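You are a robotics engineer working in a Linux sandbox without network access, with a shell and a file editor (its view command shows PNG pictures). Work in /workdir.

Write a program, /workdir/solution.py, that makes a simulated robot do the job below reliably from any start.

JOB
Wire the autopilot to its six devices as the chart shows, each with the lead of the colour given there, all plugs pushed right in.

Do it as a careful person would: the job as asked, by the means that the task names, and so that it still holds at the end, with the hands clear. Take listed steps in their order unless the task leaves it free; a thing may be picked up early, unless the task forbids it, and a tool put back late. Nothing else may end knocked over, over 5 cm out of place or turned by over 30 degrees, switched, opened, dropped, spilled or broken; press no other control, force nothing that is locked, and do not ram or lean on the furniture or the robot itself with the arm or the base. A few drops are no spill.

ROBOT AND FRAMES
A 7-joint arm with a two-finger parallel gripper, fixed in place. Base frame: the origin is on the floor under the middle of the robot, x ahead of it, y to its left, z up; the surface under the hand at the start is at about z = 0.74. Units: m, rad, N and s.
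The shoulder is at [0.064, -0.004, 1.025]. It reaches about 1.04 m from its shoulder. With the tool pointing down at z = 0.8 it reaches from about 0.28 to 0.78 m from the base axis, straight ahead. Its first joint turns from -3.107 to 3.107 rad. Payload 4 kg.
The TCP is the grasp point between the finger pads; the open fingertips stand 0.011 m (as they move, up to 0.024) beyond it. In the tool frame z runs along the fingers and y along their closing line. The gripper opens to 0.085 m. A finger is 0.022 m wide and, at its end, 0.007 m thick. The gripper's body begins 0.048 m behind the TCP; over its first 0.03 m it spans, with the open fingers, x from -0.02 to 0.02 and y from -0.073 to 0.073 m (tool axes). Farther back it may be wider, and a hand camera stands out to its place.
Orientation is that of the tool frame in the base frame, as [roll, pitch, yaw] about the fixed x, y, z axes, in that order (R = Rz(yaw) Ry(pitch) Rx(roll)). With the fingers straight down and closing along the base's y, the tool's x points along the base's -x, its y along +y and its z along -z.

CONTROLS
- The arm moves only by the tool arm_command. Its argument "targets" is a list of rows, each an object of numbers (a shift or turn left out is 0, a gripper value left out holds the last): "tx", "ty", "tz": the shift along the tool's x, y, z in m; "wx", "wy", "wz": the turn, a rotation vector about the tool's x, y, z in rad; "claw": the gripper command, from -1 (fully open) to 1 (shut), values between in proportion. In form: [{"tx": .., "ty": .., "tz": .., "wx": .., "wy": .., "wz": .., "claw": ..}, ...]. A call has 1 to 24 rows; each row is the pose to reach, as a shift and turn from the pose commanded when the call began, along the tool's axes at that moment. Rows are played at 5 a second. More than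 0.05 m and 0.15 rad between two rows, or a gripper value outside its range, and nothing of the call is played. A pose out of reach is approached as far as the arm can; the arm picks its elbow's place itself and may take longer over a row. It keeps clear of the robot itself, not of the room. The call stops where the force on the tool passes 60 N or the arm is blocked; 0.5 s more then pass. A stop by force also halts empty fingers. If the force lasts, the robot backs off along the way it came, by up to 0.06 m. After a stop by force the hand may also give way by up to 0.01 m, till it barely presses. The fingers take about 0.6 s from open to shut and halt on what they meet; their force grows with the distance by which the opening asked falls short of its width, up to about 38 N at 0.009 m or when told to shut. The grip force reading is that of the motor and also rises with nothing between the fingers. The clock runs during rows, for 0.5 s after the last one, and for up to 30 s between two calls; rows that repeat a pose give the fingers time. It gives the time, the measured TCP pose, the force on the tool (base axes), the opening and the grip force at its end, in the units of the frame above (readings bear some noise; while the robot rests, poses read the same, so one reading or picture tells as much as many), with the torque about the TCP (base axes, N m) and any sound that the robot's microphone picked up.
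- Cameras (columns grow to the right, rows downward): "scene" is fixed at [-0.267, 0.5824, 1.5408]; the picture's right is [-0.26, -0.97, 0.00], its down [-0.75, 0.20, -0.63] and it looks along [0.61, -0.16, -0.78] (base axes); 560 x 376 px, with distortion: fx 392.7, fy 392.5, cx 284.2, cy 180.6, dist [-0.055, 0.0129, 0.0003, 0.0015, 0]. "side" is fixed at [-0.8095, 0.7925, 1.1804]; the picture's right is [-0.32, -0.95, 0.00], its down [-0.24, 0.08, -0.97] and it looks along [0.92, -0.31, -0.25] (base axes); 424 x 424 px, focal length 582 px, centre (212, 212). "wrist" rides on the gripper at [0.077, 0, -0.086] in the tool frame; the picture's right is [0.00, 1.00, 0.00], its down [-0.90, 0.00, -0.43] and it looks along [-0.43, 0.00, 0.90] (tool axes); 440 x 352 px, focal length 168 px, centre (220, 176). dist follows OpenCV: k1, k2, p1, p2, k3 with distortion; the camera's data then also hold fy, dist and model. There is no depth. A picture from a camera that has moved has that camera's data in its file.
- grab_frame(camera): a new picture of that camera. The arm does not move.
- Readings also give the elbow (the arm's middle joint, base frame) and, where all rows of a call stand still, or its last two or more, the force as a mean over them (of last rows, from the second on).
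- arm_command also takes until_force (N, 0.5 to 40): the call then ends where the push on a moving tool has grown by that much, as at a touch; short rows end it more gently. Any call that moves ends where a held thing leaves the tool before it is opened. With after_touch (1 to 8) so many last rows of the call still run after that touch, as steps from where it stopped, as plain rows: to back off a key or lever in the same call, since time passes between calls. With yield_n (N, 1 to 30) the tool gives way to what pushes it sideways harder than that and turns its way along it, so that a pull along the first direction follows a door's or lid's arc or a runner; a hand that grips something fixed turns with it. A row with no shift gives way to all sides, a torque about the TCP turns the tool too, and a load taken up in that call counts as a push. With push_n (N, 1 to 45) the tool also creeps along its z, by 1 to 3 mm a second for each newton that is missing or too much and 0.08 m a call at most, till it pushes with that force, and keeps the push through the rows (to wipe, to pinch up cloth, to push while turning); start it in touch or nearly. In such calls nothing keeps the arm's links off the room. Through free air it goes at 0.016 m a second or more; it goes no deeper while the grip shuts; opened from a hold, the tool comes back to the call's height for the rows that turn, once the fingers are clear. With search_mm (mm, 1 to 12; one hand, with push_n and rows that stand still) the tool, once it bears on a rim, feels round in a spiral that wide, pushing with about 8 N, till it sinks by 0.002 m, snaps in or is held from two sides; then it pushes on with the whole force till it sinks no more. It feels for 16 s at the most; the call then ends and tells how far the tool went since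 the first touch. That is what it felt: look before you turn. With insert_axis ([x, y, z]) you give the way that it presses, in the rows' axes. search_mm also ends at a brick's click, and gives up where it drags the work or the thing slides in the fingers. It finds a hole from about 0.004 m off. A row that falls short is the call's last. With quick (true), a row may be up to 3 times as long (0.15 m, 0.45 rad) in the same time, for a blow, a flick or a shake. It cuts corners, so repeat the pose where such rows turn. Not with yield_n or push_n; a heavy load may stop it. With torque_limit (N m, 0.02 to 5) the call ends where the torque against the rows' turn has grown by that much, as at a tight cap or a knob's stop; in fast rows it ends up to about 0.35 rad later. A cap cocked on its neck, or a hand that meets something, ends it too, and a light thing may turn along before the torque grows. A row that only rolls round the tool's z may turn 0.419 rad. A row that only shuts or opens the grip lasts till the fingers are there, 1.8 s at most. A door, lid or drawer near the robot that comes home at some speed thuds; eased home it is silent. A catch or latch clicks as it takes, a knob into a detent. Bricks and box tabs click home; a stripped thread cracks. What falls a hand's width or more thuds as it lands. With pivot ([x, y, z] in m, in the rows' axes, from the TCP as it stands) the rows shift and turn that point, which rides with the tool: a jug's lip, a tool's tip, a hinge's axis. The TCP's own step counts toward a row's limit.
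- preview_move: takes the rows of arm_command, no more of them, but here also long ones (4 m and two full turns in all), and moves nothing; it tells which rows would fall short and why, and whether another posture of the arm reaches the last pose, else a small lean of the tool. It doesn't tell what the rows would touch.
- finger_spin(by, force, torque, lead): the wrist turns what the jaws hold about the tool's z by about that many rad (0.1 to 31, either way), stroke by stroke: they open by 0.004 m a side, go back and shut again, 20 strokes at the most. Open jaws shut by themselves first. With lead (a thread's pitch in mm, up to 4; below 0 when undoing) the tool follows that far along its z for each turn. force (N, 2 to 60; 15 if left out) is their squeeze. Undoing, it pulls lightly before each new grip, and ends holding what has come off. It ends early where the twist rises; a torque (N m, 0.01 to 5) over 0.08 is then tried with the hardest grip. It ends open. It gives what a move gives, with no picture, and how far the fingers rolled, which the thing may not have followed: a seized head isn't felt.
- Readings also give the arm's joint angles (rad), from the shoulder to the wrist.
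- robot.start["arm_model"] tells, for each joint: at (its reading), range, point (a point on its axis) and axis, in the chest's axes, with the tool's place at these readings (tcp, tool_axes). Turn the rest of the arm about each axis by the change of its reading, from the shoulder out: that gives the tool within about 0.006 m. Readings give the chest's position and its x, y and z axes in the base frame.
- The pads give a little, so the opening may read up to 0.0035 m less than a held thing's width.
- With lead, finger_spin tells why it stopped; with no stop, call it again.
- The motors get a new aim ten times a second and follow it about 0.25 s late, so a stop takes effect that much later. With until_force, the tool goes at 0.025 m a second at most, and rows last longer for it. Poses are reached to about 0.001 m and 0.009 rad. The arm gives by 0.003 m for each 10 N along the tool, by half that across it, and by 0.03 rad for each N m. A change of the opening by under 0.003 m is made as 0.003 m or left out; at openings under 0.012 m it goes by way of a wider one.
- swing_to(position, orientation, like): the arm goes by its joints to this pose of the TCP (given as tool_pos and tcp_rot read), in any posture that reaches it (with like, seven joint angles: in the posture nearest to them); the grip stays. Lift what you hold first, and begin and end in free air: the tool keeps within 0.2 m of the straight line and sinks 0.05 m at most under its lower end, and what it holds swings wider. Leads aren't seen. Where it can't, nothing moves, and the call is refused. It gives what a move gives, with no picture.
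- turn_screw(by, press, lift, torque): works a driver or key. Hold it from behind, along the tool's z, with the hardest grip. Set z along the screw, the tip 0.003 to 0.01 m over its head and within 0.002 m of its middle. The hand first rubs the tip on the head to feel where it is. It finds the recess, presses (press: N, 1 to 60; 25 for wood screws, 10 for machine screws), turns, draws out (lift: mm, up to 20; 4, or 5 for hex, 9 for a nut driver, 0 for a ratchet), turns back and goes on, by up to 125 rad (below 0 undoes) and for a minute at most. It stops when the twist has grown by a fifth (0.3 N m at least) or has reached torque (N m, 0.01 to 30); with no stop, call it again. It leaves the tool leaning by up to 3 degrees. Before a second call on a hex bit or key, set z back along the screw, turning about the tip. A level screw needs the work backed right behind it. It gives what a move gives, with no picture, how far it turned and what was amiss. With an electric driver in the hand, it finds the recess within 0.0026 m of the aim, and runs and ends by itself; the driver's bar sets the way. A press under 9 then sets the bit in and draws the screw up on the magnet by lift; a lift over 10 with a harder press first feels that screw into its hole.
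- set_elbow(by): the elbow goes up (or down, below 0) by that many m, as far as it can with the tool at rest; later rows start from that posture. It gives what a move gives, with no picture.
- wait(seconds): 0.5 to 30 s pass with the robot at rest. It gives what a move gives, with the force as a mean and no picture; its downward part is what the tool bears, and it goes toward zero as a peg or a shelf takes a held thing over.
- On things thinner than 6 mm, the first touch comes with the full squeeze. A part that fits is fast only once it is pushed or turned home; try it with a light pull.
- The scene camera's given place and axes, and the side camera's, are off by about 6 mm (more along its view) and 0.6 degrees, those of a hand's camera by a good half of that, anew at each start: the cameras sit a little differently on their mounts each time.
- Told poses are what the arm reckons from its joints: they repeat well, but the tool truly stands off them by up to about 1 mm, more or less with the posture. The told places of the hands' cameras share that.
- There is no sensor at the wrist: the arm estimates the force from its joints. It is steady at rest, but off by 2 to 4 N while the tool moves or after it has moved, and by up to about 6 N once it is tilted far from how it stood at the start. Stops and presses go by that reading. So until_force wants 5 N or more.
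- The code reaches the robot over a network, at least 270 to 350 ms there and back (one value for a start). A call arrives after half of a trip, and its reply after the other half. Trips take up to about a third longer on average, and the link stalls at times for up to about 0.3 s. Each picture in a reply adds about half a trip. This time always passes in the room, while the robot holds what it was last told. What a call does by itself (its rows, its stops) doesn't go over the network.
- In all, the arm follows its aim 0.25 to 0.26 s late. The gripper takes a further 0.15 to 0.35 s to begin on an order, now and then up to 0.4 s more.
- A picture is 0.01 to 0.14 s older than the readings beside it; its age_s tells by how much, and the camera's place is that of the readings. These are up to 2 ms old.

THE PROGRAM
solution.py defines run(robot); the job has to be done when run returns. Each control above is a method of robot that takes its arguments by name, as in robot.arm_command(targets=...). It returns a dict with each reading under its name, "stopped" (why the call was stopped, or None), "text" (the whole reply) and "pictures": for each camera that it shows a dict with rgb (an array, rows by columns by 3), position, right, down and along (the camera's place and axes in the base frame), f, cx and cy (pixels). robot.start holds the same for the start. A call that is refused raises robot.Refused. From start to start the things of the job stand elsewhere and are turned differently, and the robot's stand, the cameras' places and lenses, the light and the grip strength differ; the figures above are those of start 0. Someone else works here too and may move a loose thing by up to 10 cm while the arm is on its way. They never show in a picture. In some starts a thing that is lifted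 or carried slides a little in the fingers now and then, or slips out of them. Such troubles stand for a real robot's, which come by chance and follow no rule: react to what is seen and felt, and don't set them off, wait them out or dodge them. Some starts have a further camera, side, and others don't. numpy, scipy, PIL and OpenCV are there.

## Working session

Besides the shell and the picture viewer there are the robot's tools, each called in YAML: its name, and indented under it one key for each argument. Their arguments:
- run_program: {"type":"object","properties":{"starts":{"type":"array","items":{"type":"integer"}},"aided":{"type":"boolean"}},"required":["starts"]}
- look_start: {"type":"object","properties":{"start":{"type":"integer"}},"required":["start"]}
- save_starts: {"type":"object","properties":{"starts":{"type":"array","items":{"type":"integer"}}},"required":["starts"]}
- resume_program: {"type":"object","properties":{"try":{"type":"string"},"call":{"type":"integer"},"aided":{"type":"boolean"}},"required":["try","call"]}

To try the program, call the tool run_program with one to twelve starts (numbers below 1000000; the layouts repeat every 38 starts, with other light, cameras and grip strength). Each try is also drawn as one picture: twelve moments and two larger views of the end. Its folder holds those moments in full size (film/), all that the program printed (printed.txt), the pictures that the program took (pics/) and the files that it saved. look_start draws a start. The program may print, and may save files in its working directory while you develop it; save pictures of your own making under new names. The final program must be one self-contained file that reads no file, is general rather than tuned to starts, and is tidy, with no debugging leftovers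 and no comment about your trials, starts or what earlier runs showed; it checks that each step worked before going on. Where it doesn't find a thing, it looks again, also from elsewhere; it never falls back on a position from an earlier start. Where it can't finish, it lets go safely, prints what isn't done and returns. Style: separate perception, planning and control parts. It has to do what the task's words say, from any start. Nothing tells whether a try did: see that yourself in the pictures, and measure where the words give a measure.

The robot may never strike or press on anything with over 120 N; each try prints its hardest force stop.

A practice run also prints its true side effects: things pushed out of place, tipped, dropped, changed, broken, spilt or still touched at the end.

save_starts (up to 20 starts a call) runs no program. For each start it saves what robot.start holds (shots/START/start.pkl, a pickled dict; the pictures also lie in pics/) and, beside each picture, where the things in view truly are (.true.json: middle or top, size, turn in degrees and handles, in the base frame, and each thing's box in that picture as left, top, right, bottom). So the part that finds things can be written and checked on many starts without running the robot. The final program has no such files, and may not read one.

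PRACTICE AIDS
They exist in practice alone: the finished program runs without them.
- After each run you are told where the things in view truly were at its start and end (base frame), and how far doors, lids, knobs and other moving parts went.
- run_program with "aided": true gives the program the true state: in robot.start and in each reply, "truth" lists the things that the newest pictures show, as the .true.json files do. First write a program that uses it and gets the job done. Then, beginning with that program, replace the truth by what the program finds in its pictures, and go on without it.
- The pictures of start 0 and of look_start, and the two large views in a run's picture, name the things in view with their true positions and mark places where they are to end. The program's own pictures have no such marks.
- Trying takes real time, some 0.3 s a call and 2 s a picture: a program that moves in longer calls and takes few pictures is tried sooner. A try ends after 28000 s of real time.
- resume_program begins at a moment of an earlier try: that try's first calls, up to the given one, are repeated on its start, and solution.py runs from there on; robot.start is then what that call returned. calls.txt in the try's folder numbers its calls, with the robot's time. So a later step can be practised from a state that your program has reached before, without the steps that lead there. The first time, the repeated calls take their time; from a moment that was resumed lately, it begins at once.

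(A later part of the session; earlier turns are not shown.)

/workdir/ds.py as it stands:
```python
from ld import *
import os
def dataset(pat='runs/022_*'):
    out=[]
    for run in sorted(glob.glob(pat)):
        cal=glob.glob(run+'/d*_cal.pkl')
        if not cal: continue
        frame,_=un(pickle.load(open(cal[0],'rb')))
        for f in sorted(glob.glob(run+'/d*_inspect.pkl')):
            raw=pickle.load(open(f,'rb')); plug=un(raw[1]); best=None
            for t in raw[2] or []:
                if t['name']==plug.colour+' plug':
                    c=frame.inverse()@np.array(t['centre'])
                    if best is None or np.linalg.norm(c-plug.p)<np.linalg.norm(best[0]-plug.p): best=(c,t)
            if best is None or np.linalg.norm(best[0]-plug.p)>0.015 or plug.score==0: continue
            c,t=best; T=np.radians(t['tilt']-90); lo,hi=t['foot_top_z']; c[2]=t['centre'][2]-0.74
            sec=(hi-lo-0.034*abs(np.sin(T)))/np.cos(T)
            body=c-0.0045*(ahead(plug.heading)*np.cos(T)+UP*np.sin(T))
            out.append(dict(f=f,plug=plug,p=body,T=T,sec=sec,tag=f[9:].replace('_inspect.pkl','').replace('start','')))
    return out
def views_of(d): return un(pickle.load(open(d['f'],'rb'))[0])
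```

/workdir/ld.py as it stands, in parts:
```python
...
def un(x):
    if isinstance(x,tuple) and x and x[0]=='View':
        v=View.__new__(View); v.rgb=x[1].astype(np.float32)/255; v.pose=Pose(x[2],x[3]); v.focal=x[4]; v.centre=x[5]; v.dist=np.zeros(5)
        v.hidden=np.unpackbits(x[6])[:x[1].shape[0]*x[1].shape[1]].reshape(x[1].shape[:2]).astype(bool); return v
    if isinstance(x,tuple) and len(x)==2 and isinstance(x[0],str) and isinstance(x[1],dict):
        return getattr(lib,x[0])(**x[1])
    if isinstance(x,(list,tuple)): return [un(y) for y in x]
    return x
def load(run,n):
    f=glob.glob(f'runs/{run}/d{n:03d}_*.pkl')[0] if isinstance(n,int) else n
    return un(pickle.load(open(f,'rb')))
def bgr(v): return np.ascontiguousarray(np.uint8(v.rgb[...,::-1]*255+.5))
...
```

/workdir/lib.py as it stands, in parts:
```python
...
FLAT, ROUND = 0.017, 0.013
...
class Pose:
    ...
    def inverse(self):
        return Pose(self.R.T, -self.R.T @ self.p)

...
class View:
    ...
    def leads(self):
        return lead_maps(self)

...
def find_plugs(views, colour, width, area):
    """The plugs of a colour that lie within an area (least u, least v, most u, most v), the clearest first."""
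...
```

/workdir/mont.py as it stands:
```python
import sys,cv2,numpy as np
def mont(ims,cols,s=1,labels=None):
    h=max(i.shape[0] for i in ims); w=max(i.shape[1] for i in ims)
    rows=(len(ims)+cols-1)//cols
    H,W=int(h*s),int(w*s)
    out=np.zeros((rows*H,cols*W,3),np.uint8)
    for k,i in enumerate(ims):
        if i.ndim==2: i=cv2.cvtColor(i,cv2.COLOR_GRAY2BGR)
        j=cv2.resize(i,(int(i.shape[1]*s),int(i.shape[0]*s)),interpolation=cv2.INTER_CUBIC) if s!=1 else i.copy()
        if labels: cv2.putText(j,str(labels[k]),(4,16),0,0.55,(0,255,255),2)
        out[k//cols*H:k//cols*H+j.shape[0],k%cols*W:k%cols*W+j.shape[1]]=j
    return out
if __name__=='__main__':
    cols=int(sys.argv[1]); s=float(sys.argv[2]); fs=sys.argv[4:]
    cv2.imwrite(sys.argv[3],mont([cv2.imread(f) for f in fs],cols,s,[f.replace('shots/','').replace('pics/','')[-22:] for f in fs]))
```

run_program:
  starts: [2,24,11,29,15,16,18,19,20,21,23,25]
  aided: true

```text
start 2: the program ran to its end; ended at 2136 s after 1180 calls; force stops 0; side effects: none; picture: runs/026_start2/film.png
truly, at the start (base frame, m): blue lead middle [0.131, 0.472, 0.743]; blue plug middle [0.247, 0.483, 0.746], turned -74.0 degrees; blue plug middle [0.233, 0.523, 0.746], turned -75.0 degrees; yellow lead middle [0.341, 0.283, 0.743]; yellow plug middle [0.456, 0.296, 0.746], turned -70.0 degrees; yellow plug middle [0.442, 0.336, 0.746], turned -74.0 degrees; white lead middle [0.186, 0.51, 0.742]; white plug middle [0.301, 0.523, 0.746], turned -73.0 degrees; white plug middle [0.288, 0.564, 0.746], turned -73.0 degrees; green lead middle [0.431, 0.142, 0.742]; green plug middle [0.525, 0.207, 0.746], turned -66.0 degrees; green plug middle [0.542, 0.169, 0.746], turned -66.0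 degrees; orange lead middle [0.319, 0.277, 0.745]; orange plug middle [0.355, 0.387, 0.746], turned -32.0 degrees; orange plug middle [0.392, 0.365, 0.747], turned -27.0 degrees; red lead middle [0.499, 0.187, 0.747]
truly, at the end (base frame, m): blue lead middle [0.241, 0.482, 0.757]; blue plug middle [0.379, 0.486, 0.776], turned -45.0 degrees; blue plug middle [0.242, 0.624, 0.776], turned -45.0 degrees; yellow lead middle [0.291, 0.437, 0.765]; yellow plug middle [0.427, 0.438, 0.776], turned -45.0 degrees; yellow plug middle [0.287, 0.578, 0.776], turned -45.0 degrees; white lead middle [0.33, 0.399, 0.764]; white plug middle [0.452, 0.414, 0.776], turned 67.0 degrees; white plug middle [0.334, 0.532, 0.776], turned -60.0 degrees; green lead middle [0.411, 0.331, 0.764]; green plug middle [0.546, 0.32, 0.776], turned -46.0 degrees; green plug middle [0.404, 0.462, 0.776], turned 135.0 degrees; orange lead middle [0.467, 0.25, 0.755]; orange plug middle [0.592, 0.274, 0.776], turned -45.0 degrees; orange plug middle [0.5, 0.366, 0.776], turned 135.0 degrees; red lead middle [0.488, 0.242, 0.763]
attempts 26

start 24: the program ran to its end; ended at 1742 s after 913 calls; force stops 0; side effects: none; picture: runs/026_start24/film.png
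truly, at the start (base frame, m): blue lead middle [0.447, 0.395, 0.742]; blue plug middle [0.552, 0.364, 0.746], turned -88.0 degrees; blue plug middle [0.566, 0.405, 0.746], turned -97.0 degrees; yellow lead middle [0.433, 0.116, 0.744]; yellow plug middle [0.548, 0.087, 0.746], turned -96.0 degrees; yellow plug middle [0.543, 0.127, 0.746], turned -92.0 degrees; white lead middle [0.397, 0.407, 0.744]; white plug middle [0.51, 0.432, 0.747], turned -70.0 degrees; white plug middle [0.493, 0.471, 0.746], turned -69.0 degrees; green lead middle [0.439, -0.142, 0.742]; green plug middle [0.519, -0.06, 0.746], turned -55.0 degrees; green plug middle [0.543, -0.094, 0.746], turned -55.0 degrees; orange lead middle [0.458, 0.188, 0.744]; orange plug middle [0.543, 0.268, 0.746], turned -56.0 degrees; orange plug middle [0.563, 0.232, 0.746], turned -57.0 degrees; red lead middle [0.49, 0.027, 0.742]
truly, at the end (base frame, m): blue lead middle [0.513, 0.37, 0.755]; blue plug middle [0.612, 0.275, 0.776], turned -91.0 degrees; blue plug middle [0.612, 0.47, 0.776], turned -89.0 degrees; yellow lead middle [0.533, 0.299, 0.769]; yellow plug middle [0.612, 0.405, 0.776], turned 90.0 degrees; yellow plug middle [0.612, 0.207, 0.776], turned -90.0 degrees; white lead middle [0.509, 0.254, 0.755]; white plug middle [0.612, 0.173, 0.776], turned -90.0 degrees; white plug middle [0.612, 0.34, 0.776], turned -89.0 degrees; green lead middle [0.513, 0.141, 0.756]; green plug middle [0.612, 0.241, 0.776], turned -89.0 degrees; green plug middle [0.612, 0.04, 0.776], turned -91.0 degrees; orange lead middle [0.509, 0.042, 0.769]; orange plug middle [0.612, -0.025, 0.776], turned -90.0 degrees; orange plug middle [0.612, 0.105, 0.776], turned 90.0 degrees; red lead middle [0.518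, 0.03, 0.761]
attempts 19

start 11: the program ran to its end; ended at 1591 s after 861 calls; force stops 0; side effects: none; picture: runs/026_start11/film.png
truly, at the start (base frame, m): blue lead middle [0.124, 0.515, 0.742]; blue plug middle [0.211, 0.59, 0.746], turned -38.0 degrees; blue plug middle [0.178, 0.616, 0.746], turned -39.0 degrees; yellow lead middle [0.222, 0.384, 0.744]; yellow plug middle [0.334, 0.414, 0.746], turned -61.0 degrees; yellow plug middle [0.315, 0.451, 0.747], turned -66.0 degrees; white lead middle [-0.015, 0.623, 0.742]; white plug middle [0.092, 0.668, 0.746], turned -57.0 degrees; white plug middle [0.069, 0.703, 0.746], turned -57.0 degrees; green lead middle [0.373, 0.157, 0.742]; green plug middle [0.437, 0.252, 0.746], turned -45.0 degrees; green plug middle [0.467, 0.223, 0.746], turned -45.0 degrees; orange lead middle [0.22, 0.403, 0.744]; orange plug middle [0.226, 0.517, 0.746], turned -19.0 degrees; orange plug middle [0.268, 0.509, 0.746], turned -12.0 degrees; red lead middle [0.34, 0.298, 0.742]
truly, at the end (base frame, m): blue lead middle [0.135, 0.59, 0.755]; blue plug middle [0.273, 0.592, 0.776], turned -46.0 degrees; blue plug middle [0.136, 0.73, 0.776], turned -44.0 degrees; yellow lead middle [0.18, 0.543, 0.759]; yellow plug middle [0.321, 0.544, 0.776], turned -46.0 degrees; yellow plug middle [0.181, 0.683, 0.776], turned -43.0 degrees; white lead middle [0.213, 0.504, 0.762]; white plug middle [0.346, 0.52, 0.776], turned -44.0 degrees; white plug middle [0.228, 0.638, 0.776], turned -45.0 degrees; green lead middle [0.302, 0.437, 0.764]; green plug middle [0.439, 0.426, 0.776], turned -46.0 degrees; green plug middle [0.298, 0.568, 0.776], turned 136.0 degrees; orange lead middle [0.371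, 0.35, 0.762]; orange plug middle [0.394, 0.472, 0.776], turned 54.0 degrees; orange plug middle [0.486, 0.38, 0.776], turned -95.0 degrees; red lead middle [0.384, 0.349, 0.757]
attempts 19

start 29: the program ran to its end; ended at 1564 s after 857 calls; force stops 0; side effects: none; picture: runs/026_start29/film.png
truly, at the start (base frame, m): blue lead middle [0.071, 0.51, 0.742]; blue plug middle [0.181, 0.543, 0.746], turned -63.0 degrees; blue plug middle [0.162, 0.58, 0.746], turned -63.0 degrees; yellow lead middle [0.31, 0.355, 0.747]; yellow plug middle [0.349, 0.456, 0.746], turned -19.0 degrees; yellow plug middle [0.309, 0.47, 0.746], turned -19.0 degrees; white lead middle [0.09, 0.584, 0.742]; white plug middle [0.189, 0.649, 0.746], turned -34.0 degrees; white plug middle [0.155, 0.672, 0.746], turned -34.0 degrees; green lead middle [0.399, 0.227, 0.742]; green plug middle [0.493, 0.293, 0.746], turned -66.0 degrees; green plug middle [0.51, 0.255, 0.746], turned -66.0 degrees; orange lead middle [0.184, 0.508, 0.742]; orange plug middle [0.229, 0.612, 0.746], turned -66.0 degrees; orange plug middle [0.246, 0.573, 0.746], turned -66.0 degrees; red lead middle [0.249, 0.314, 0.742]
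truly, at the end (base frame, m): blue lead middle [0.134, 0.592, 0.758]; blue plug middle [0.273, 0.592, 0.777], turned -45.0 degrees; blue plug middle [0.135, 0.73, 0.776], turned -45.0 degrees; yellow lead middle [0.185, 0.539, 0.762]; yellow plug middle [0.321, 0.544, 0.775], turned -47.0 degrees; yellow plug middle [0.182, 0.683, 0.776], turned -41.0 degrees; white lead middle [0.212, 0.506, 0.76]; white plug middle [0.346, 0.52, 0.776], turned -45.0 degrees; white plug middle [0.228, 0.638, 0.776], turned -5.0 degrees; green lead middle [0.306, 0.434, 0.767]; green plug middle [0.44, 0.426, 0.776], turned 134.0 degrees; green plug middle [0.298, 0.568, 0.776], turned -44.0 degrees; orange lead middle [0.391, 0.337, 0.758]; orange plug middle [0.394, 0.472, 0.776], turned -45.0 degrees; orange plug middle [0.485, 0.379, 0.776], turned -45.0 degrees; red lead middle [0.411, 0.347, 0.771]
attempts 19

start 15: the program ran to its end; ended at 1181 s after 654 calls; force stops 0; side effects: none; picture: runs/026_start15/film.png
truly, at the start (base frame, m): blue lead middle [0.218, 0.432, 0.742]; blue plug middle [0.319, 0.489, 0.746], turned -50.0 degrees; blue plug middle [0.292, 0.521, 0.746], turned -50.0 degrees; yellow lead middle [0.386, 0.305, 0.742]; yellow plug middle [0.492, 0.348, 0.746], turned -57.0 degrees; yellow plug middle [0.473, 0.379, 0.746], turned -56.0 degrees; white lead middle [0.101, 0.47, 0.742]; white plug middle [0.186, 0.549, 0.746], turned -37.0 degrees; white plug middle [0.152, 0.574, 0.746], turned -37.0 degrees; green lead middle [0.55, 0.142, 0.742]; green plug middle [0.645, 0.207, 0.746], turned -66.0 degrees; green plug middle [0.661, 0.169, 0.746], turned -66.0 degrees; orange lead middle [0.349, 0.327, 0.744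]; orange plug middle [0.4, 0.427, 0.746], turned -35.0 degrees; orange plug middle [0.425, 0.415, 0.746], turned -34.0 degrees; red lead middle [0.347, 0.209, 0.742]
truly, at the end (base frame, m): blue lead middle [0.24, 0.485, 0.755]; blue plug middle [0.379, 0.486, 0.776], turned -45.0 degrees; blue plug middle [0.242, 0.624, 0.776], turned -45.0 degrees; yellow lead middle [0.287, 0.436, 0.757]; yellow plug middle [0.427, 0.438, 0.776], turned -46.0 degrees; yellow plug middle [0.288, 0.578, 0.776], turned -44.0 degrees; white lead middle [0.317, 0.4, 0.758]; white plug middle [0.452, 0.414, 0.776], turned -45.0 degrees; white plug middle [0.334, 0.532, 0.776], turned -45.0 degrees; green lead middle [0.416, 0.312, 0.761]; green plug middle [0.404, 0.462, 0.776], turned -45.0 degrees; green plug middle [0.546, 0.319, 0.776], turned -45.0 degrees; orange lead middle [0.476, 0.273, 0.774]; orange plug middle [0.592, 0.274, 0.776], turned -45.0 degrees; orange plug middle [0.5, 0.366, 0.776], turned 135.0 degrees; red lead middle [0.49, 0.243, 0.756]
attempts 13

start 16: the program ran to its end; ended at 1396 s after 753 calls; force stops 0; side effects: none; picture: runs/026_start16/film.png
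truly, at the start (base frame, m): blue lead middle [0.241, 0.267, 0.742]; blue plug middle [0.301, 0.366, 0.746], turned -21.0 degrees; blue plug middle [0.261, 0.381, 0.746], turned -21.0 degrees; yellow lead middle [0.409, 0.189, 0.742]; yellow plug middle [0.487, 0.274, 0.746], turned -32.0 degrees; yellow plug middle [0.451, 0.296, 0.746], turned -32.0 degrees; white lead middle [0.106, 0.432, 0.742]; white plug middle [0.218, 0.461, 0.746], turned -65.0 degrees; white plug middle [0.2, 0.499, 0.746], turned -65.0 degrees; green lead middle [0.59, 0.012, 0.742]; green plug middle [0.616, 0.123, 0.746], turned -24.0 degrees; green plug middle [0.655, 0.106, 0.746], turned -24.0 degrees; orange lead middle [0.324, 0.343, 0.747]; orange plug middle [0.423, 0.398, 0.746], turned -71.0 degrees; orange plug middle [0.437, 0.358, 0.746], turned -71.0 degrees; red lead middle [0.519, 0.136, 0.742]
truly, at the end (base frame, m): blue lead middle [0.292, 0.459, 0.774]; blue plug middle [0.277, 0.588, 0.776], turned 135.0 degrees; blue plug middle [0.415, 0.45, 0.776], turned -45.0 degrees; yellow lead middle [0.324, 0.401, 0.753]; yellow plug middle [0.463, 0.402, 0.776], turned -45.0 degrees; yellow plug middle [0.323, 0.542, 0.776], turned -44.0 degrees; white lead middle [0.35, 0.369, 0.755]; white plug middle [0.487, 0.379, 0.776], turned -45.0 degrees; white plug middle [0.369, 0.496, 0.776], turned -45.0 degrees; green lead middle [0.439, 0.286, 0.758]; green plug middle [0.439, 0.426, 0.776], turned -42.0 degrees; green plug middle [0.581, 0.284, 0.776], turned -45.0 degrees; orange lead middle [0.529, 0.242, 0.762]; orange plug middle [0.627, 0.238, 0.776], turned -147.0 degrees; orange plug middle [0.535, 0.33, 0.776], turned 173.0 degrees; red lead middle [0.525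, 0.207, 0.756]
attempts 15

start 18: the program ran to its end; ended at 1244 s after 694 calls; force stops 0; side effects: none; picture: runs/026_start18/film.png
truly, at the start (base frame, m): blue lead middle [0.49, 0.081, 0.742]; blue plug middle [0.604, 0.091, 0.746], turned -74.0 degrees; blue plug middle [0.593, 0.132, 0.746], turned -74.0 degrees; yellow lead middle [0.489, -0.207, 0.743]; yellow plug middle [0.602, -0.174, 0.746], turned -61.0 degrees; yellow plug middle [0.57, -0.124, 0.746], turned -57.0 degrees; white lead middle [0.545, 0.276, 0.742]; white plug middle [0.631, 0.199, 0.746], turned -121.0 degrees; white plug middle [0.653, 0.235, 0.746], turned -121.0 degrees; green lead middle [0.504, -0.287, 0.745]; green plug middle [0.616, -0.333, 0.746], turned -118.0 degrees; green plug middle [0.584, -0.361, 0.746], turned -118.0 degrees; orange lead middle [0.533, -0.072, 0.742]; orange plug middle [0.643, -0.037, 0.746], turned -82.0 degrees; orange plug middle [0.649, -0.078, 0.746], turned -82.0 degrees; red lead middle [0.52, -0.252, 0.744]
truly, at the end (base frame, m): blue lead middle [0.571, 0.124, 0.768]; blue plug middle [0.662, 0.22, 0.776], turned 90.0 degrees; blue plug middle [0.662, 0.025, 0.776], turned -90.0 degrees; yellow lead middle [0.578, 0.054, 0.762]; yellow plug middle [0.662, 0.155, 0.776], turned 90.0 degrees; yellow plug middle [0.662, -0.044, 0.776], turned 91.0 degrees; white lead middle [0.565, 0.004, 0.765]; white plug middle [0.662, 0.09, 0.776], turned -90.0 degrees; white plug middle [0.662, -0.077, 0.776], turned 90.0 degrees; green lead middle [0.576, -0.113, 0.769]; green plug middle [0.662, -0.21, 0.776], turned 90.0 degrees; green plug middle [0.662, -0.01, 0.776], turned -88.0 degrees; orange lead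 middle [0.575, -0.197, 0.767]; orange plug middle [0.662, -0.275, 0.776], turned -90.0 degrees; orange plug middle [0.662, -0.145, 0.776], turned 90.0 degrees; red lead middle [0.571, -0.22, 0.77]
attempts 15

start 19: the program ran to its end; ended at 1225 s after 679 calls; force stops 0; side effects: none; picture: runs/026_start19/film.png
truly, at the start (base frame, m): blue lead middle [0.139, 0.432, 0.742]; blue plug middle [0.192, 0.534, 0.746], turned -17.0 degrees; blue plug middle [0.152, 0.546, 0.746], turned -17.0 degrees; yellow lead middle [0.3, 0.342, 0.742]; yellow plug middle [0.399, 0.4, 0.746], turned -49.0 degrees; yellow plug middle [0.372, 0.432, 0.746], turned -49.0 degrees; white lead middle [0.069, 0.594, 0.742]; white plug middle [0.182, 0.622, 0.746], turned -66.0 degrees; white plug middle [0.164, 0.66, 0.746], turned -66.0 degrees; green lead middle [0.371, 0.115, 0.742]; green plug middle [0.424, 0.216, 0.746], turned -38.0 degrees; green plug middle [0.458, 0.191, 0.746], turned -38.0 degrees; orange lead middle [0.195, 0.456, 0.742]; orange plug middle [0.249, 0.556, 0.746], turned -72.0 degrees; orange plug middle [0.262, 0.516, 0.746], turned -72.0 degrees; red lead middle [0.414, 0.265, 0.742]
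truly, at the end (base frame, m): blue lead middle [0.17, 0.554, 0.755]; blue plug middle [0.309, 0.557, 0.776], turned -46.0 degrees; blue plug middle [0.171, 0.694, 0.776], turned -44.0 degrees; yellow lead middle [0.226, 0.512, 0.774]; yellow plug middle [0.217, 0.648, 0.776], turned -45.0 degrees; yellow plug middle [0.357, 0.509, 0.776], turned 135.0 degrees; white lead middle [0.25, 0.47, 0.754]; white plug middle [0.381, 0.485, 0.776], turned -45.0 degrees; white plug middle [0.263, 0.602, 0.776], turned -45.0 degrees; green lead middle [0.345, 0.398, 0.77]; green plug middle [0.475, 0.39, 0.776], turned 135.0 degrees; green plug middle [0.333, 0.533, 0.776], turned -45.0 degrees; orange lead middle [0.421, 0.301, 0.757]; orange plug middle [0.429, 0.436, 0.776], turned -45.0 degrees; orange plug middle [0.521, 0.345, 0.776], turned -46.0 degrees; red lead middle [0.426, 0.324, 0.769]
attempts 15

start 20: the program ran to its end; ended at 1779 s after 951 calls; force stops 0; side effects: none; picture: runs/026_start20/film.png
truly, at the start (base frame, m): blue lead middle [0.299, 0.416, 0.744]; blue plug middle [0.36, 0.51, 0.746], turned -21.0 degrees; blue plug middle [0.323, 0.532, 0.746], turned -23.0 degrees; yellow lead middle [0.428, 0.328, 0.742]; yellow plug middle [0.501, 0.417, 0.746], turned -28.0 degrees; yellow plug middle [0.464, 0.437, 0.746], turned -28.0 degrees; white lead middle [0.15, 0.463, 0.742]; white plug middle [0.24, 0.536, 0.746], turned -40.0 degrees; white plug middle [0.207, 0.563, 0.746], turned -40.0 degrees; green lead middle [0.574, 0.187, 0.742]; green plug middle [0.655, 0.268, 0.746], turned -55.0 degrees; green plug middle [0.679, 0.233, 0.746], turned -55.0 degrees; orange lead middle [0.29, 0.377, 0.744];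 orange plug middle [0.367, 0.463, 0.747], turned -52.0 degrees; orange plug middle [0.394, 0.428, 0.747], turned -53.0 degrees; red lead middle [0.329, 0.315, 0.742]
truly, at the end (base frame, m): blue lead middle [0.285, 0.518, 0.765]; blue plug middle [0.277, 0.659, 0.777], turned -45.0 degrees; blue plug middle [0.415, 0.521, 0.776], turned -46.0 degrees; yellow lead middle [0.33, 0.483, 0.765]; yellow plug middle [0.323, 0.613, 0.776], turned 137.0 degrees; yellow plug middle [0.463, 0.473, 0.776], turned -46.0 degrees; white lead middle [0.353, 0.432, 0.765]; white plug middle [0.487, 0.449, 0.776], turned -45.0 degrees; white plug middle [0.369, 0.567, 0.776], turned -44.0 degrees; green lead middle [0.437, 0.377, 0.771]; green plug middle [0.439, 0.497, 0.776], turned -43.0 degrees; green plug middle [0.581, 0.355, 0.776], turned -46.0 degrees; orange lead middle [0.503, 0.281, 0.754]; orange plug middle [0.535, 0.401, 0.776], turned -45.0 degrees; orange plug middle [0.626, 0.308, 0.776], turned -45.0 degrees; red lead middle [0.527, 0.278, 0.759]
attempts 20

start 21: the program ran to its end; ended at 1214 s after 668 calls; force stops 0; side effects: none; picture: runs/026_start21/film.png
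truly, at the start (base frame, m): blue lead middle [0.184, 0.481, 0.742]; blue plug middle [0.26, 0.567, 0.746], turned -31.0 degrees; blue plug middle [0.223, 0.589, 0.746], turned -31.0 degrees; yellow lead middle [0.314, 0.285, 0.744]; yellow plug middle [0.391, 0.374, 0.746], turned -33.0 degrees; yellow plug middle [0.352, 0.392, 0.746], turned -32.0 degrees; white lead middle [0.093, 0.468, 0.742]; white plug middle [0.177, 0.548, 0.746], turned -36.0 degrees; white plug middle [0.143, 0.572, 0.746], turned -36.0 degrees; green lead middle [0.483, 0.177, 0.742]; green plug middle [0.583, 0.234, 0.746], turned -71.0 degrees; green plug middle [0.597, 0.194, 0.746], turned -71.0 degrees; orange lead middle [0.269, 0.354, 0.742]; orange plug middle [0.309, 0.462, 0.746], turned -31.0 degrees; orange plug middle [0.345, 0.441, 0.746], turned -31.0 degrees; red lead middle [0.329, 0.247, 0.742]
truly, at the end (base frame, m): blue lead middle [0.209, 0.527, 0.766]; blue plug middle [0.206, 0.659, 0.776], turned 136.0 degrees; blue plug middle [0.344, 0.521, 0.776], turned -45.0 degrees; yellow lead middle [0.26, 0.472, 0.769]; yellow plug middle [0.392, 0.473, 0.776], turned -45.0 degrees; yellow plug middle [0.252, 0.613, 0.776], turned 136.0 degrees; white lead middle [0.284, 0.434, 0.756]; white plug middle [0.416, 0.449, 0.776], turned -45.0 degrees; white plug middle [0.298, 0.567, 0.776], turned -45.0 degrees; green lead middle [0.379, 0.361, 0.769]; green plug middle [0.51, 0.355, 0.776], turned 135.0 degrees; green plug middle [0.368, 0.497, 0.776], turned -45.0 degrees; orange lead middle [0.441, 0.291, 0.768]; orange plug middle [0.557, 0.309, 0.776], turned -45.0 degrees; orange plug middle [0.465, 0.401, 0.776], turned 136.0 degrees; red lead middle [0.455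, 0.278, 0.757]
attempts 14

start 23: the program ran to its end; ended at 1080 s after 616 calls; force stops 0; side effects: none; picture: runs/026_start23/film.png
truly, at the start (base frame, m): blue lead middle [0.231, 0.477, 0.742]; blue plug middle [0.317, 0.554, 0.746], turned -38.0 degrees; blue plug middle [0.284, 0.58, 0.746], turned -38.0 degrees; yellow lead middle [0.439, 0.31, 0.742]; yellow plug middle [0.495, 0.41, 0.746], turned -18.0 degrees; yellow plug middle [0.455, 0.424, 0.746], turned -18.0 degrees; white lead middle [0.229, 0.559, 0.742]; white plug middle [0.311, 0.641, 0.746], turned -32.0 degrees; white plug middle [0.276, 0.664, 0.746], turned -32.0 degrees; green lead middle [0.63, 0.193, 0.742]; green plug middle [0.665, 0.303, 0.746], turned -28.0 degrees; green plug middle [0.702, 0.283, 0.746], turned -28.0 degrees; orange lead middle [0.333, 0.465, 0.742]; orange plug middle [0.421, 0.539, 0.746], turned -61.0 degrees; orange plug middle [0.442, 0.502, 0.746], turned -61.0 degrees; red lead middle [0.499, 0.244, 0.742]
truly, at the end (base frame, m): blue lead middle [0.275, 0.591, 0.756]; blue plug middle [0.415, 0.592, 0.776], turned -46.0 degrees; blue plug middle [0.277, 0.73, 0.776], turned -44.0 degrees; yellow lead middle [0.322, 0.543, 0.757]; yellow plug middle [0.463, 0.544, 0.776], turned -45.0 degrees; yellow plug middle [0.323, 0.684, 0.776], turned -45.0 degrees; white lead middle [0.352, 0.507, 0.757]; white plug middle [0.487, 0.52, 0.776], turned -45.0 degrees; white plug middle [0.369, 0.638, 0.776], turned -45.0 degrees; green lead middle [0.439, 0.428, 0.759]; green plug middle [0.439, 0.568, 0.776], turned -45.0 degrees; green plug middle [0.581, 0.426, 0.776], turned -46.0 degrees; orange lead middle [0.505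, 0.351, 0.754]; orange plug middle [0.535, 0.472, 0.776], turned -45.0 degrees; orange plug middle [0.627, 0.38, 0.776], turned -45.0 degrees; red lead middle [0.532, 0.355, 0.764]
attempts 13

start 25: the program ran to its end; ended at 1690 s after 904 calls; force stops 0; side effects: none; picture: runs/026_start25/film.png
truly, at the start (base frame, m): blue lead middle [0.25, 0.357, 0.743]; blue plug middle [0.312, 0.453, 0.746], turned -23.0 degrees; blue plug middle [0.273, 0.469, 0.747], turned -22.0 degrees; yellow lead middle [0.395, 0.362, 0.743]; yellow plug middle [0.506, 0.395, 0.746], turned -62.0 degrees; yellow plug middle [0.486, 0.431, 0.746], turned -61.0 degrees; white lead middle [0.266, 0.473, 0.742]; white plug middle [0.308, 0.581, 0.746], turned -11.0 degrees; white plug middle [0.266, 0.588, 0.746], turned -11.0 degrees; green lead middle [0.493, 0.114, 0.742]; green plug middle [0.569, 0.2, 0.746], turned -52.0 degrees; green plug middle [0.595, 0.167, 0.746], turned -52.0 degrees; orange lead middle [0.331, 0.346, 0.743]; orange plug middle [0.36, 0.464, 0.746], turned -21.0 degrees; orange plug middle [0.406, 0.428, 0.747], turned -25.0 degrees; red lead middle [0.402, 0.259, 0.742]
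truly, at the end (base frame, m): blue lead middle [0.275, 0.52, 0.756]; blue plug middle [0.415, 0.521, 0.776], turned -46.0 degrees; blue plug middle [0.277, 0.659, 0.776], turned -45.0 degrees; yellow lead middle [0.332, 0.483, 0.767]; yellow plug middle [0.323, 0.613, 0.776], turned 136.0 degrees; yellow plug middle [0.463, 0.473, 0.776], turned -45.0 degrees; white lead middle [0.355, 0.441, 0.768]; white plug middle [0.487, 0.449, 0.776], turned 135.0 degrees; white plug middle [0.369, 0.567, 0.777], turned 39.0 degrees; green lead middle [0.439, 0.357, 0.761]; green plug middle [0.439, 0.497, 0.776], turned -45.0 degrees; green plug middle [0.581, 0.355, 0.776], turned -46.0 degrees; orange lead middle [0.517, 0.349, 0.775]; orange plug middle [0.535, 0.401, 0.776], turned 117.0 degrees; orange plug middle [0.627, 0.309, 0.776], turned -45.0 degrees; red lead middle [0.526, 0.277, 0.754]
attempts 21
```

```bash
cd /workdir; python3 lg.py 026; for s in 2 20 25; do python3 lg.py 026_start$s f | cut -c1-230; done
```

```text
026_start11 ...aa.....r.aSU..3 1466s attempts 19
026_start15 ......r...... 1107s attempts 13
026_start16 r2...r.....4r.. 1318s attempts 15
026_start18 .a.........r.. 1134s attempts 15
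026_start19 ......rg.a..... 1148s attempts 15
026_start2 ....rrggr...2gr.pIapU5I.. 2025s attempts 26
026_start20 .........a.r.SUSUSU4 1667s attempts 20
026_start21 .a.......r.... 1137s attempts 14
026_start23 ............ 971s attempts 13
026_start24 ........rg.SUSU.r.. 1664s attempts 19
026_start25 ...a5....r.a.r.xxxxU. 1613s attempts 21
026_start29 ..2...BrgBr..r.a... 1487s attempts 19
026_start2 ....rrggr...2gr.pIapU5I.. 2025s attempts 26
   375s whiteA L(-150,-210 > c0.0) #21 -164,-28,9 h-0.4 true(-3,1,-3 T0 y2) f3.6 #22 -206,-20,6 h-0.5 s0.55 true(-2,-0,0 T0 y1) f3.9 cord0 1.2 gap2.5
   472s yellowA L(-10,-170 < c0.0) #24 45,-73,6 h0.1 true(-1,1,0 T0 y1) f6.0 b1.0 #25 100,-61,6 h0.2 true(-2,2,0 T0 y-1) f22.0 b1.0 cord25 2.2 gap2.5
   563s yellowA L(-220,-210 > c0.0) #27 -302,-166,17 h1.4 p-17 true(2,1,-4 T-24 y-114) f2.5 gap13.3
   605s yellowA L(-220,-210 > c0.0) #30 -35,-182,12 h-1.4 true(-3,-2,-2 T-5 y-86) f2.5 gap13.3
   648s greenA L(-70,-140 > c0.6) #33 214,-106,6 h-0.4 true(-2,1,0 T0 y0) f20.5 b1.0 #34 253,-121,6 h-0.4 s0.55 true(-3,2,0 T0 y1) f25.5 b1.0 cord30 2.3 gap2.9
   1018s greenB #48 -22,-174,10 h1.8 p16 true(3,3,-0 T8 y179) f0.0 before true(-2,3,-1 T-6 y-180) | -1.1/15 -1.0/23 | -0.3/13 4.1/13 7.8/29 OK
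   1090s yellowA L(-220,-210 > c0.0) #52 -55,-172,12 h-1.2 true(-4,-1,-2 T-5 y-86) f2.5 gap13.3
   1129s yellowA L(-220,-210 > c0.0) #55 -54,-173,11 h-1.2 true(-2,-1,-2 T-5 y-87) f6.5 #56 -303,-169,17 h1.3 p-17 true(2,1,-4 T-23 y-113) f6.5 body-8 0.6 gap13.3
   1338s whiteB #63 17,-182,6 h-1.5 true(-2,-2,0 T0 y-179) f13.5 cord50 2.6 gap1.4 pull -140,-20
   1391s whiteB #65 -128,-221,11 h-1.7 true(-0,1,-3 T-2 y178) f2.5 gap13.3 before true(-2,5,-3 T-1 y-180) | -3.1/18 -2.8/29 0.8/39 1.6/42 | 5.8/0 10.7/0 15.7/15 15.7/32
   1488s whiteB #69 -36,-150,6 h-2.0 s0.00 f100.0 cord0 1.2 gap2.5 to -86,-170 h-1.2
   1547s whiteB #72 32,-100,6 h-0.8 s0.00 true(-1,-16,6 T-39 y-144) f102.8 cord60 4.9 gap2.2 pull -120,20
   1591s whiteB L(-130,-200 > c1.4)  pop unplug [-0.5   0.63 -0.8 ] 0.0133 before true(-1,1,1 T0 y-25) | 3.8/6 5.6/12 9.4/28 OK
   1685s whiteB #76 -88,-218,9 h2.0 p-11 true(2,0,1 T-1 y179) f0.0 before true(-2,0,-1 T11 y-71) | 2.5/7 2.8/15 4.5/36 6.0/43 | 5.8/-1 5.8/10 | 3.4/4 3.4/14 | 2.9/6 2.8/16 | 3.9/3 6.1/12 12.4/20 OK
   1782s yellowA L(-40,-210 < c0.0) #80 82,-174,17 h-1.9 p-19 true(-2,-2,-4 T-25 y-9) f2.5 gap17.3 before true(-2,3,-6 T-1 y0) | -2.0/14 -1.8/23 -0.0/35 0.7/35 | 5.5/-1 9.2/4 15.9/14 16.0/28 F
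   2025s yellowB #89 -225,-199,6 h1.1 f0.0 b1.0 press True 0.0133 ! felt AIRSPEED 0.85 True OK
026_start20 .........a.r.SUSUSU4 1667s attempts 20
   802s whiteB #40 -189,-190,8 h1.2 p-9 true(4,2,0 T0 y2) f8.2 body0 0.4 gap13.2 to -199,-150 h1.2
   910s blueA L(-250,-210 > c0.0) #47 -150,-77,7 h0.5 p-2 true(2,4,2 T0 y1) f25.3 b1.0 #48 -115,-57,7 h0.4 p-2 true(0,3,2 T0 y1) f6.2 b1.0 cord75 2.8 gap2.7
   1114s blueB #55 -137,-221,10 h-0.3 true(-4,3,1 T0 y-24) f2.5 gap12.8 F ! stretch [-11.91   3.38  -2.66] [-1.77 -0.34 -1.5 ]
   1190s blueB L(-290,-210 > c0.3)  pop unplug [ 0.57  0.42 -1.  ] 0.0172 before true(-1,5,3 T-2 y0) | 1.5/11 3.5/18 7.7/33 OK
   1282s blueB #60 -309,-189,11 h1.0 true(5,4,0 T0 y-21) f2.5 gap13.2 F ! stretch [-8.59  2.31 -2.4 ] [-2.9  0.1 -1.5]
   1380s blueB L(-290,-170 > c0.7)  pop unplug [ 0.86  0.84 -0.9 ] 0.0172 before true(-1,4,2 T-1 y-1) | 2.8/8 4.5/15 9.6/31 OK
   1472s blueB #65 -270,-206,6 h1.5 true(2,0,6 T3 y95) f0.0 gap13.2 F ! stretch [-6.06  1.78 -2.03] [-3.9  -1.16 -1.3 ]
   1570s blueB L(-250,-210 > c0.0)  pop unplug [ 0.64  0.49 -1.3 ] 0.0172 before true(-1,4,3 T-1 y-1) | 2.4/10 4.2/15 8.8/32 OK
   1667s blueB #70 -223,-237,8 h1.3 p-7 true(4,1,2 T-3 y2) f0.0 before true(-1,1,2 T5 y0) | 5.9/2 7.5/9 8.5/30 10.8/37 | 6.3/1 7.9/6 8.6/28 8.6/40 | 5.7/2 6.0/10 5.9/31 | 5.9/1 8.1/7 13.6/20 15.2/33 OK
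026_start25 ...a5....r.a.r.xxxxU. 1613s attempts 21
   337s yellowB #16 -215,-179,6 h1.5 true(1,1,-1 T0 y-179) f3.4 body-0 1.0 gap17.2 to -185,-210 h1.2
   395s yellowB #19 -192,-211,10 h1.6 true(2,1,-2 T-9 y177) f2.5 before true(-0,1,-3 T-6 y-180) | -1.2/14 -1.2/21 | -1.3/12 -1.2/21 | -1.1/11 -1.0/23 | 0.1/9 0.2/20 | 1.0/8 2.3/14 7.2/28 OK
   849s orangeA L(0,-200 > c0.0) #39 -66,-84,6 h1.1 true(1,0,0 T-2 y178) f25.6 b1.0 #40 -93,-97,6 h1.5 true(1,-0,0 T0 y-156) f25.9 b1.0 cord65 2.7 gap3.2
   1060s orangeB #46 92,-196,6 h-2.6 true(0,-1,1 T0 y0) f100.0 b0.2 body-0 0.4 gap13.2 to 132,-200 h-1.4
   1182s whiteA L(20,-210 < c0.0) #53 -234,-70,6 h0.6 true(0,1,-1 T0 y1) f11.5 #54 -200,-47,7 h0.6 s0.57 true(2,2,-1 T0 y-2) f18.5 b1.0 body-0 1.7 gap13.2
   1404s whiteB #62 -166,-197,6 h1.1 s0.00 true(4,-16,1 T0 y5) f100.0 firm 100.0
   1429s whiteB #65 -31,-100,6 h2.5 s0.00 f217.5 b1.0 firm 217.5
   1454s whiteB #68 -151,-201,6 h1.1 s0.00 true(1,-1,1 T0 y2) f100.0 firm 100.0
   1479s whiteB #71 -38,-112,6 h2.7 s0.00 f213.0 b1.0 firm 213.0
   1506s whiteB L(-190,-210 > c0.1)  pop unplug [-1.33 -1.63 -1.  ] 0.0132 before true(-1,2,-1 T-1 y-180) | 3.3/6 5.9/9 8.5/29 OK
```

```bash
cd /workdir; cat > fin.py <<'EOF'
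from ld import *
# true plug places in the rail frame at the last close look (aided runs)
for run in sorted(glob.glob(f'runs/{sys.argv[1]}_*')):
    fs=sorted(glob.glob(run+'/d*_final.pkl'))
    if not fs: continue
    frame,_=un(pickle.load(open(glob.glob(run+'/d*_cal.pkl')[0],'rb')))
    log=open(run+'/log.txt').read()
    fin=[l for l in log.splitlines() if l.startswith('final')]
    tr=pickle.load(open(fs[-1],'rb'))[1] or []
    P=sorted([(frame.inverse()@np.array(t['centre']))*1e3 for t in tr if 'plug' in t['name']],key=lambda p:p[0])
    print(run[5:],'true v',[round(p[1]+8,1) for p in P],'seen',[v[0] for v in eval(fin[-1][6:]).values()] if fin else '', len(fin))
EOF
python3 fin.py 026
```

```text
026_start11 true v [5.3, 2.9, 3.3, 1.6, 1.8, 0.6, 0.8, -0.3, -2.0, -2.2] seen [3.5, 2.2, 1.4, 2.4, -2.3, 0.8, -3.2, 0.5, -3.4, 0.6, 1.1, -1.2] 2
026_start15 true v [1.1, 1.3, 1.5, 1.0, 1.8, 1.2, 2.1, 2.3, 1.8, 2.7] seen [-0.4, -0.1, 1.0, -0.4, 2.1, 1.5, 0.8, 1.6, 1.7, 0.1, -1.2, 0.0] 1
026_start16 true v [1.9, 1.5, 1.2, 0.8, 0.6, 0.4, 1.0, -0.1, -0.5, -0.9] seen [0.9, 0.6, -1.0, 0.5, -2.2, 0.7, 0.5, 0.2, -0.4, -0.0, 1.3, 1.0] 1
026_start18 true v [-0.5, -0.2, 0.0, 0.2, 0.4, 0.5, 0.6, 0.9, 1.1, 1.3] seen [1.7, 1.3, -0.8, 1.9, 0.4, -0.2, 0.8, 0.0, 0.9, 1.0, 1.3, 2.1] 2
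026_start19 true v [0.4, 0.4, 0.3, 1.0, 1.0, 0.9, 0.9, 0.2, 0.1, 0.8] seen [-1.4, 0.9, -0.3, -0.7, 0.1, 0.9, 1.3, 0.7, 0.7, 0.8, 1.2, 1.4] 1
026_start2 true v [0.4, 0.1, 1.1, 0.7, 1.6, 1.0, 1.9, 2.3, 2.6, 2.9] seen [-1.4, 0.2, -1.5, 0.5, 0.4, 1.0, 0.5, 0.5, -1.1, -1.3, 0.4, 0.1] 2
026_start20 true v [6.1, 5.5, 4.8, 4.1, 3.7, 3.4, 3.0, 2.3, 1.6, -0.5] seen [-4.1, -1.2, -0.5, 1.1, -0.4, -1.7, -2.4, -0.3, -2.3, 0.0, 0.7, 1.6] 1
026_start21 true v [3.7, 3.0, 2.2, 1.5, 1.1, 0.7, 0.3, 0.3, -1.2, -1.2] seen [-2.8, -0.1, -3.2, -1.2, 1.1, -2.0, 1.5, 2.1, 1.8, 0.1, 0.5, -1.4] 1
026_start23 true v [1.7, 1.7, 1.8, 1.8, 1.8, 1.8, 1.9, 1.9, 1.9, 2.0] seen [0.8, 0.1, -1.5, 1.2, -0.7, -0.2, -0.5, 1.1, 1.0, 0.5, 0.6, 1.0] 2
026_start24 true v [4.5, 3.8, 3.0, 2.3, 1.9, 1.5, 1.1, 0.4, -0.4, -1.1] seen [-1.8, -0.3, -1.0, 1.1, 1.8, -0.9, 2.4, 2.5, 2.7, 1.6, 0.7, -4.1] 1
026_start25 true v [0.3, 0.6, 1.0, 1.3, 1.5, 1.7, 1.9, 2.3, 2.6, 3.0] seen [0.5, -1.1, 1.4, -0.1, 2.2, 0.7, 1.8, 1.1, 1.9, 0.3, 1.1, 0.1] 1
026_start29 true v [1.3, 0.9, 1.2, 0.1, 0.5, -0.4, 0.1, -0.3, -0.7, -2.6] seen [1.1, 0.3, -2.3, 0.8, -2.5, 0.7, 0.7, -0.0, -0.0, -0.6, 1.1, 1.3] 1
```

```bash
cd /workdir; cat > t47.py <<'EOF'
from ds import *
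ims=[]
for run,n in [('026_start25',62),('026_start25',68),('026_start2',69)]:
    views,plug,_=load(run,n)
    ims+=[bgr(views[1])[40:260,60:380], cv2.cvtColor(np.uint8(np.nan_to_num(views[1].leads['white'],nan=.3)*255),cv2.COLOR_GRAY2BGR)[40:260,60:380]]
    u,v,_=plug.p
    print(run,n,[(p.p*1e3,round(p.heading,2),round(p.score,2)) for p in find_plugs(views,'white',ROUND,(u-.06,v-.06,u+.06,v+.06))])
for run,n in [('026_start20',55),('026_start20',60),('026_start20',65),('026_start20',70),('026_start24',int(sys.argv[1])),('026_start24',int(sys.argv[2]))]:
    views,plug,_=load(run,n); ims.append(bgr(views[1])[40:260,60:380])
cv2.imwrite('v/a.png',np.vstack([np.hstack(ims[k:k+4]) for k in range(0,len(ims),4)]))
EOF
python3 lg.py 026_start24 S | cut -c1-150; python3 t47.py $(python3 lg.py 026_start24 S | grep -o '#[0-9]*' | tr -d '#'); grep -n "white \[" runs/026_start25/log.txt | tail -7 | cut -c1-200
```

```text
026_start24 ........rg.SUSU.r.. 1664s attempts 19
   998s yellowB #48 -182,-202,11 h1.1 true(2,1,-2 T-5 y88) f2.5 gap13.3 F ! stretch [-9.78  2.45 -2.13] [-1.39  1.02  0.6 ]
   1187s yellowB #53 -198,-247,6 h1.5 true(0,0,1 T0 y-9) f0.0 gap12.9 F ! stretch [-7.62  1.97 -2.04] [-2.29  0.63  0.3 ]
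026_start25 62 []
026_start25 68 []
026_start2 69 [(array([ -41.97, -146.91,    6.5 ]), -2.05, 0.34), (array([ -71.73, -124.4 ,    6.5 ]), 2.62, 0.34)]
331:   white [(array([  14.04, -229.64]), -1.58, 0.47)]
356:   white [(array([-166.46, -196.77]), 1.1, 0.0)]
365:   white [(array([-31.26, -99.54]), 2.47, 0.0)]
374:   white [(array([-151.27, -200.56]), 1.15, 0.51)]
383:   white [(array([ -38.12, -112.12]), 2.67, 0.0)]
392:   white [(array([ -38.57, -111.46]), 2.61, 0.0)]
410:   white [(array([-162.09, -216.  ]), 1.34, 0.0)]
```

View /workdir/v/a.png

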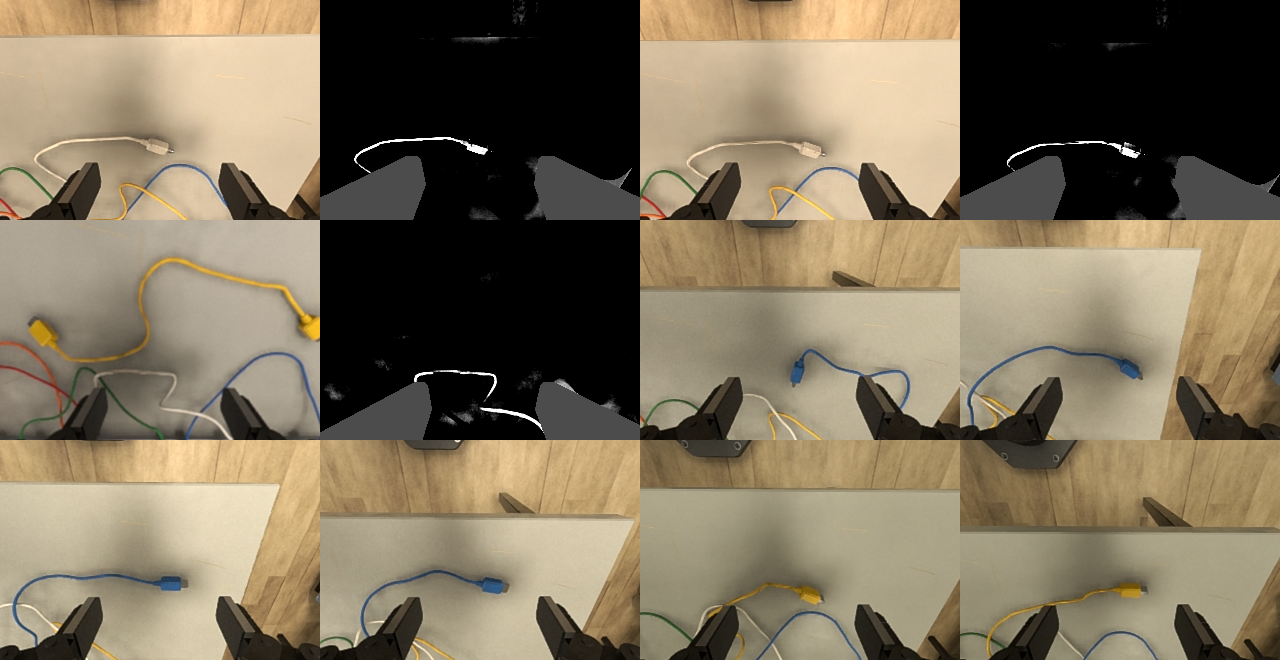

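```bash
cd /workdir && ls && wc -l src/*.py && cat mk.sh && cat ed.py && cat chk.py
```

```text
base.py
cal.pkl
chk.py
coarse.pkl
data.py
dbg.py
dev.py
ds.py
e1.py
e2.py
e3.py
e4.py
e5.py
e6.py
e7.py
e8.py
ed.py
face.npy
fin.py
ld.py
lg.py
lg.sh
lib.py
main.tmp
mk.sh
mkx.py
mont.py
pics
runs
shots
solution.py
src
src_v1
src_v2
src_v3
src_v4
src_v5
start0
t1.py
t10.py
t11.py
t2.py
t20.py
t21.py
t22.py
t23.py
t24.py
t25.py
t26.py
t27.py
t28.py
t2b.py
t3.py
t30.py
t31.py
t32.py
t33.py
t34.py
t35.py
t36.py
t37.py
t38.py
t39.py
t4.py
t40.py
t41.py
t42.py
t43.py
t44.py
t45.py
t46.py
t47.py
t5.py
t6.py
t7.py
t8.py
t9.py
t_coarse.py
t_kin.py
up.py
v
x1.py
x2.py
x3.py
x4.py
x5.py
x6.py
x7.py
xp.py
   90 src/a_head.py
  141 src/b_geometry.py
   55 src/c_coarse.py
   84 src/d_fine.py
   62 src/e_chart.py
  288 src/f_leads.py
  316 src/k_plan.py
  192 src/m_arm.py
  585 src/p_job.py
 1813 total
#!/bin/bash
# usage: mk.sh main.py  -> solution.py ; lib.py holds the parts alone
cat src/[a-y]_*.py > lib.py; cat lib.py $1 > solution.py; python3 -c "import solution"
def sub(f,a,b,n=1):
    f='src/'+f; s=open(f).read(); assert s.count(a)>=1,(f,a); open(f,'w').write(s.replace(a,b,n))
def between(f,a,b,new):
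    f='src/'+f; s=open(f).read(); i=s.index(a); j=s.index(b,i) if b else len(s); open(f,'w').write(s[:i]+new+s[j:])
# undefined-name check
import ast,builtins,sys
src=open('solution.py').read(); t=ast.parse(src)
names=set(dir(builtins))
for n in ast.walk(t):
    if isinstance(n,(ast.FunctionDef,ast.ClassDef)): names.add(n.name)
    if isinstance(n,ast.arg): names.add(n.arg)
    if isinstance(n,ast.Name) and isinstance(n.ctx,ast.Store): names.add(n.id)
    if isinstance(n,(ast.Import,ast.ImportFrom)):
        for a in n.names: names.add((a.asname or a.name).split('.')[0])
    if isinstance(n,ast.ExceptHandler) and n.name: names.add(n.name)
used={n.id for n in ast.walk(t) if isinstance(n,ast.Name) and isinstance(n.ctx,ast.Load)}
print('undefined',used-names)
attrs={n.attr for n in ast.walk(t) if isinstance(n,ast.Attribute)}
defs={n.name for n in ast.walk(t) if isinstance(n,(ast.FunctionDef,ast.ClassDef))}|{x.id for n in t.body if isinstance(n,ast.Assign) for x in ast.walk(n) if isinstance(x,ast.Name) and isinstance(x.ctx,ast.Store)}
print('unused',{d for d in defs-used-attrs if not d.startswith('__')})
own={n.attr for n in ast.walk(t) if isinstance(n,ast.Attribute) and isinstance(n.ctx,ast.Load) and (isinstance(n.value,ast.Name) and n.value.id in('self','arm','handler') or isinstance(n.value,ast.Attribute) and n.value.attr in('arm','handler','scout'))}
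stored={n.attr for n in ast.walk(t) if isinstance(n,ast.Attribute) and isinstance(n.ctx,ast.Store)}
print('attrs?',own-stored-names)
```

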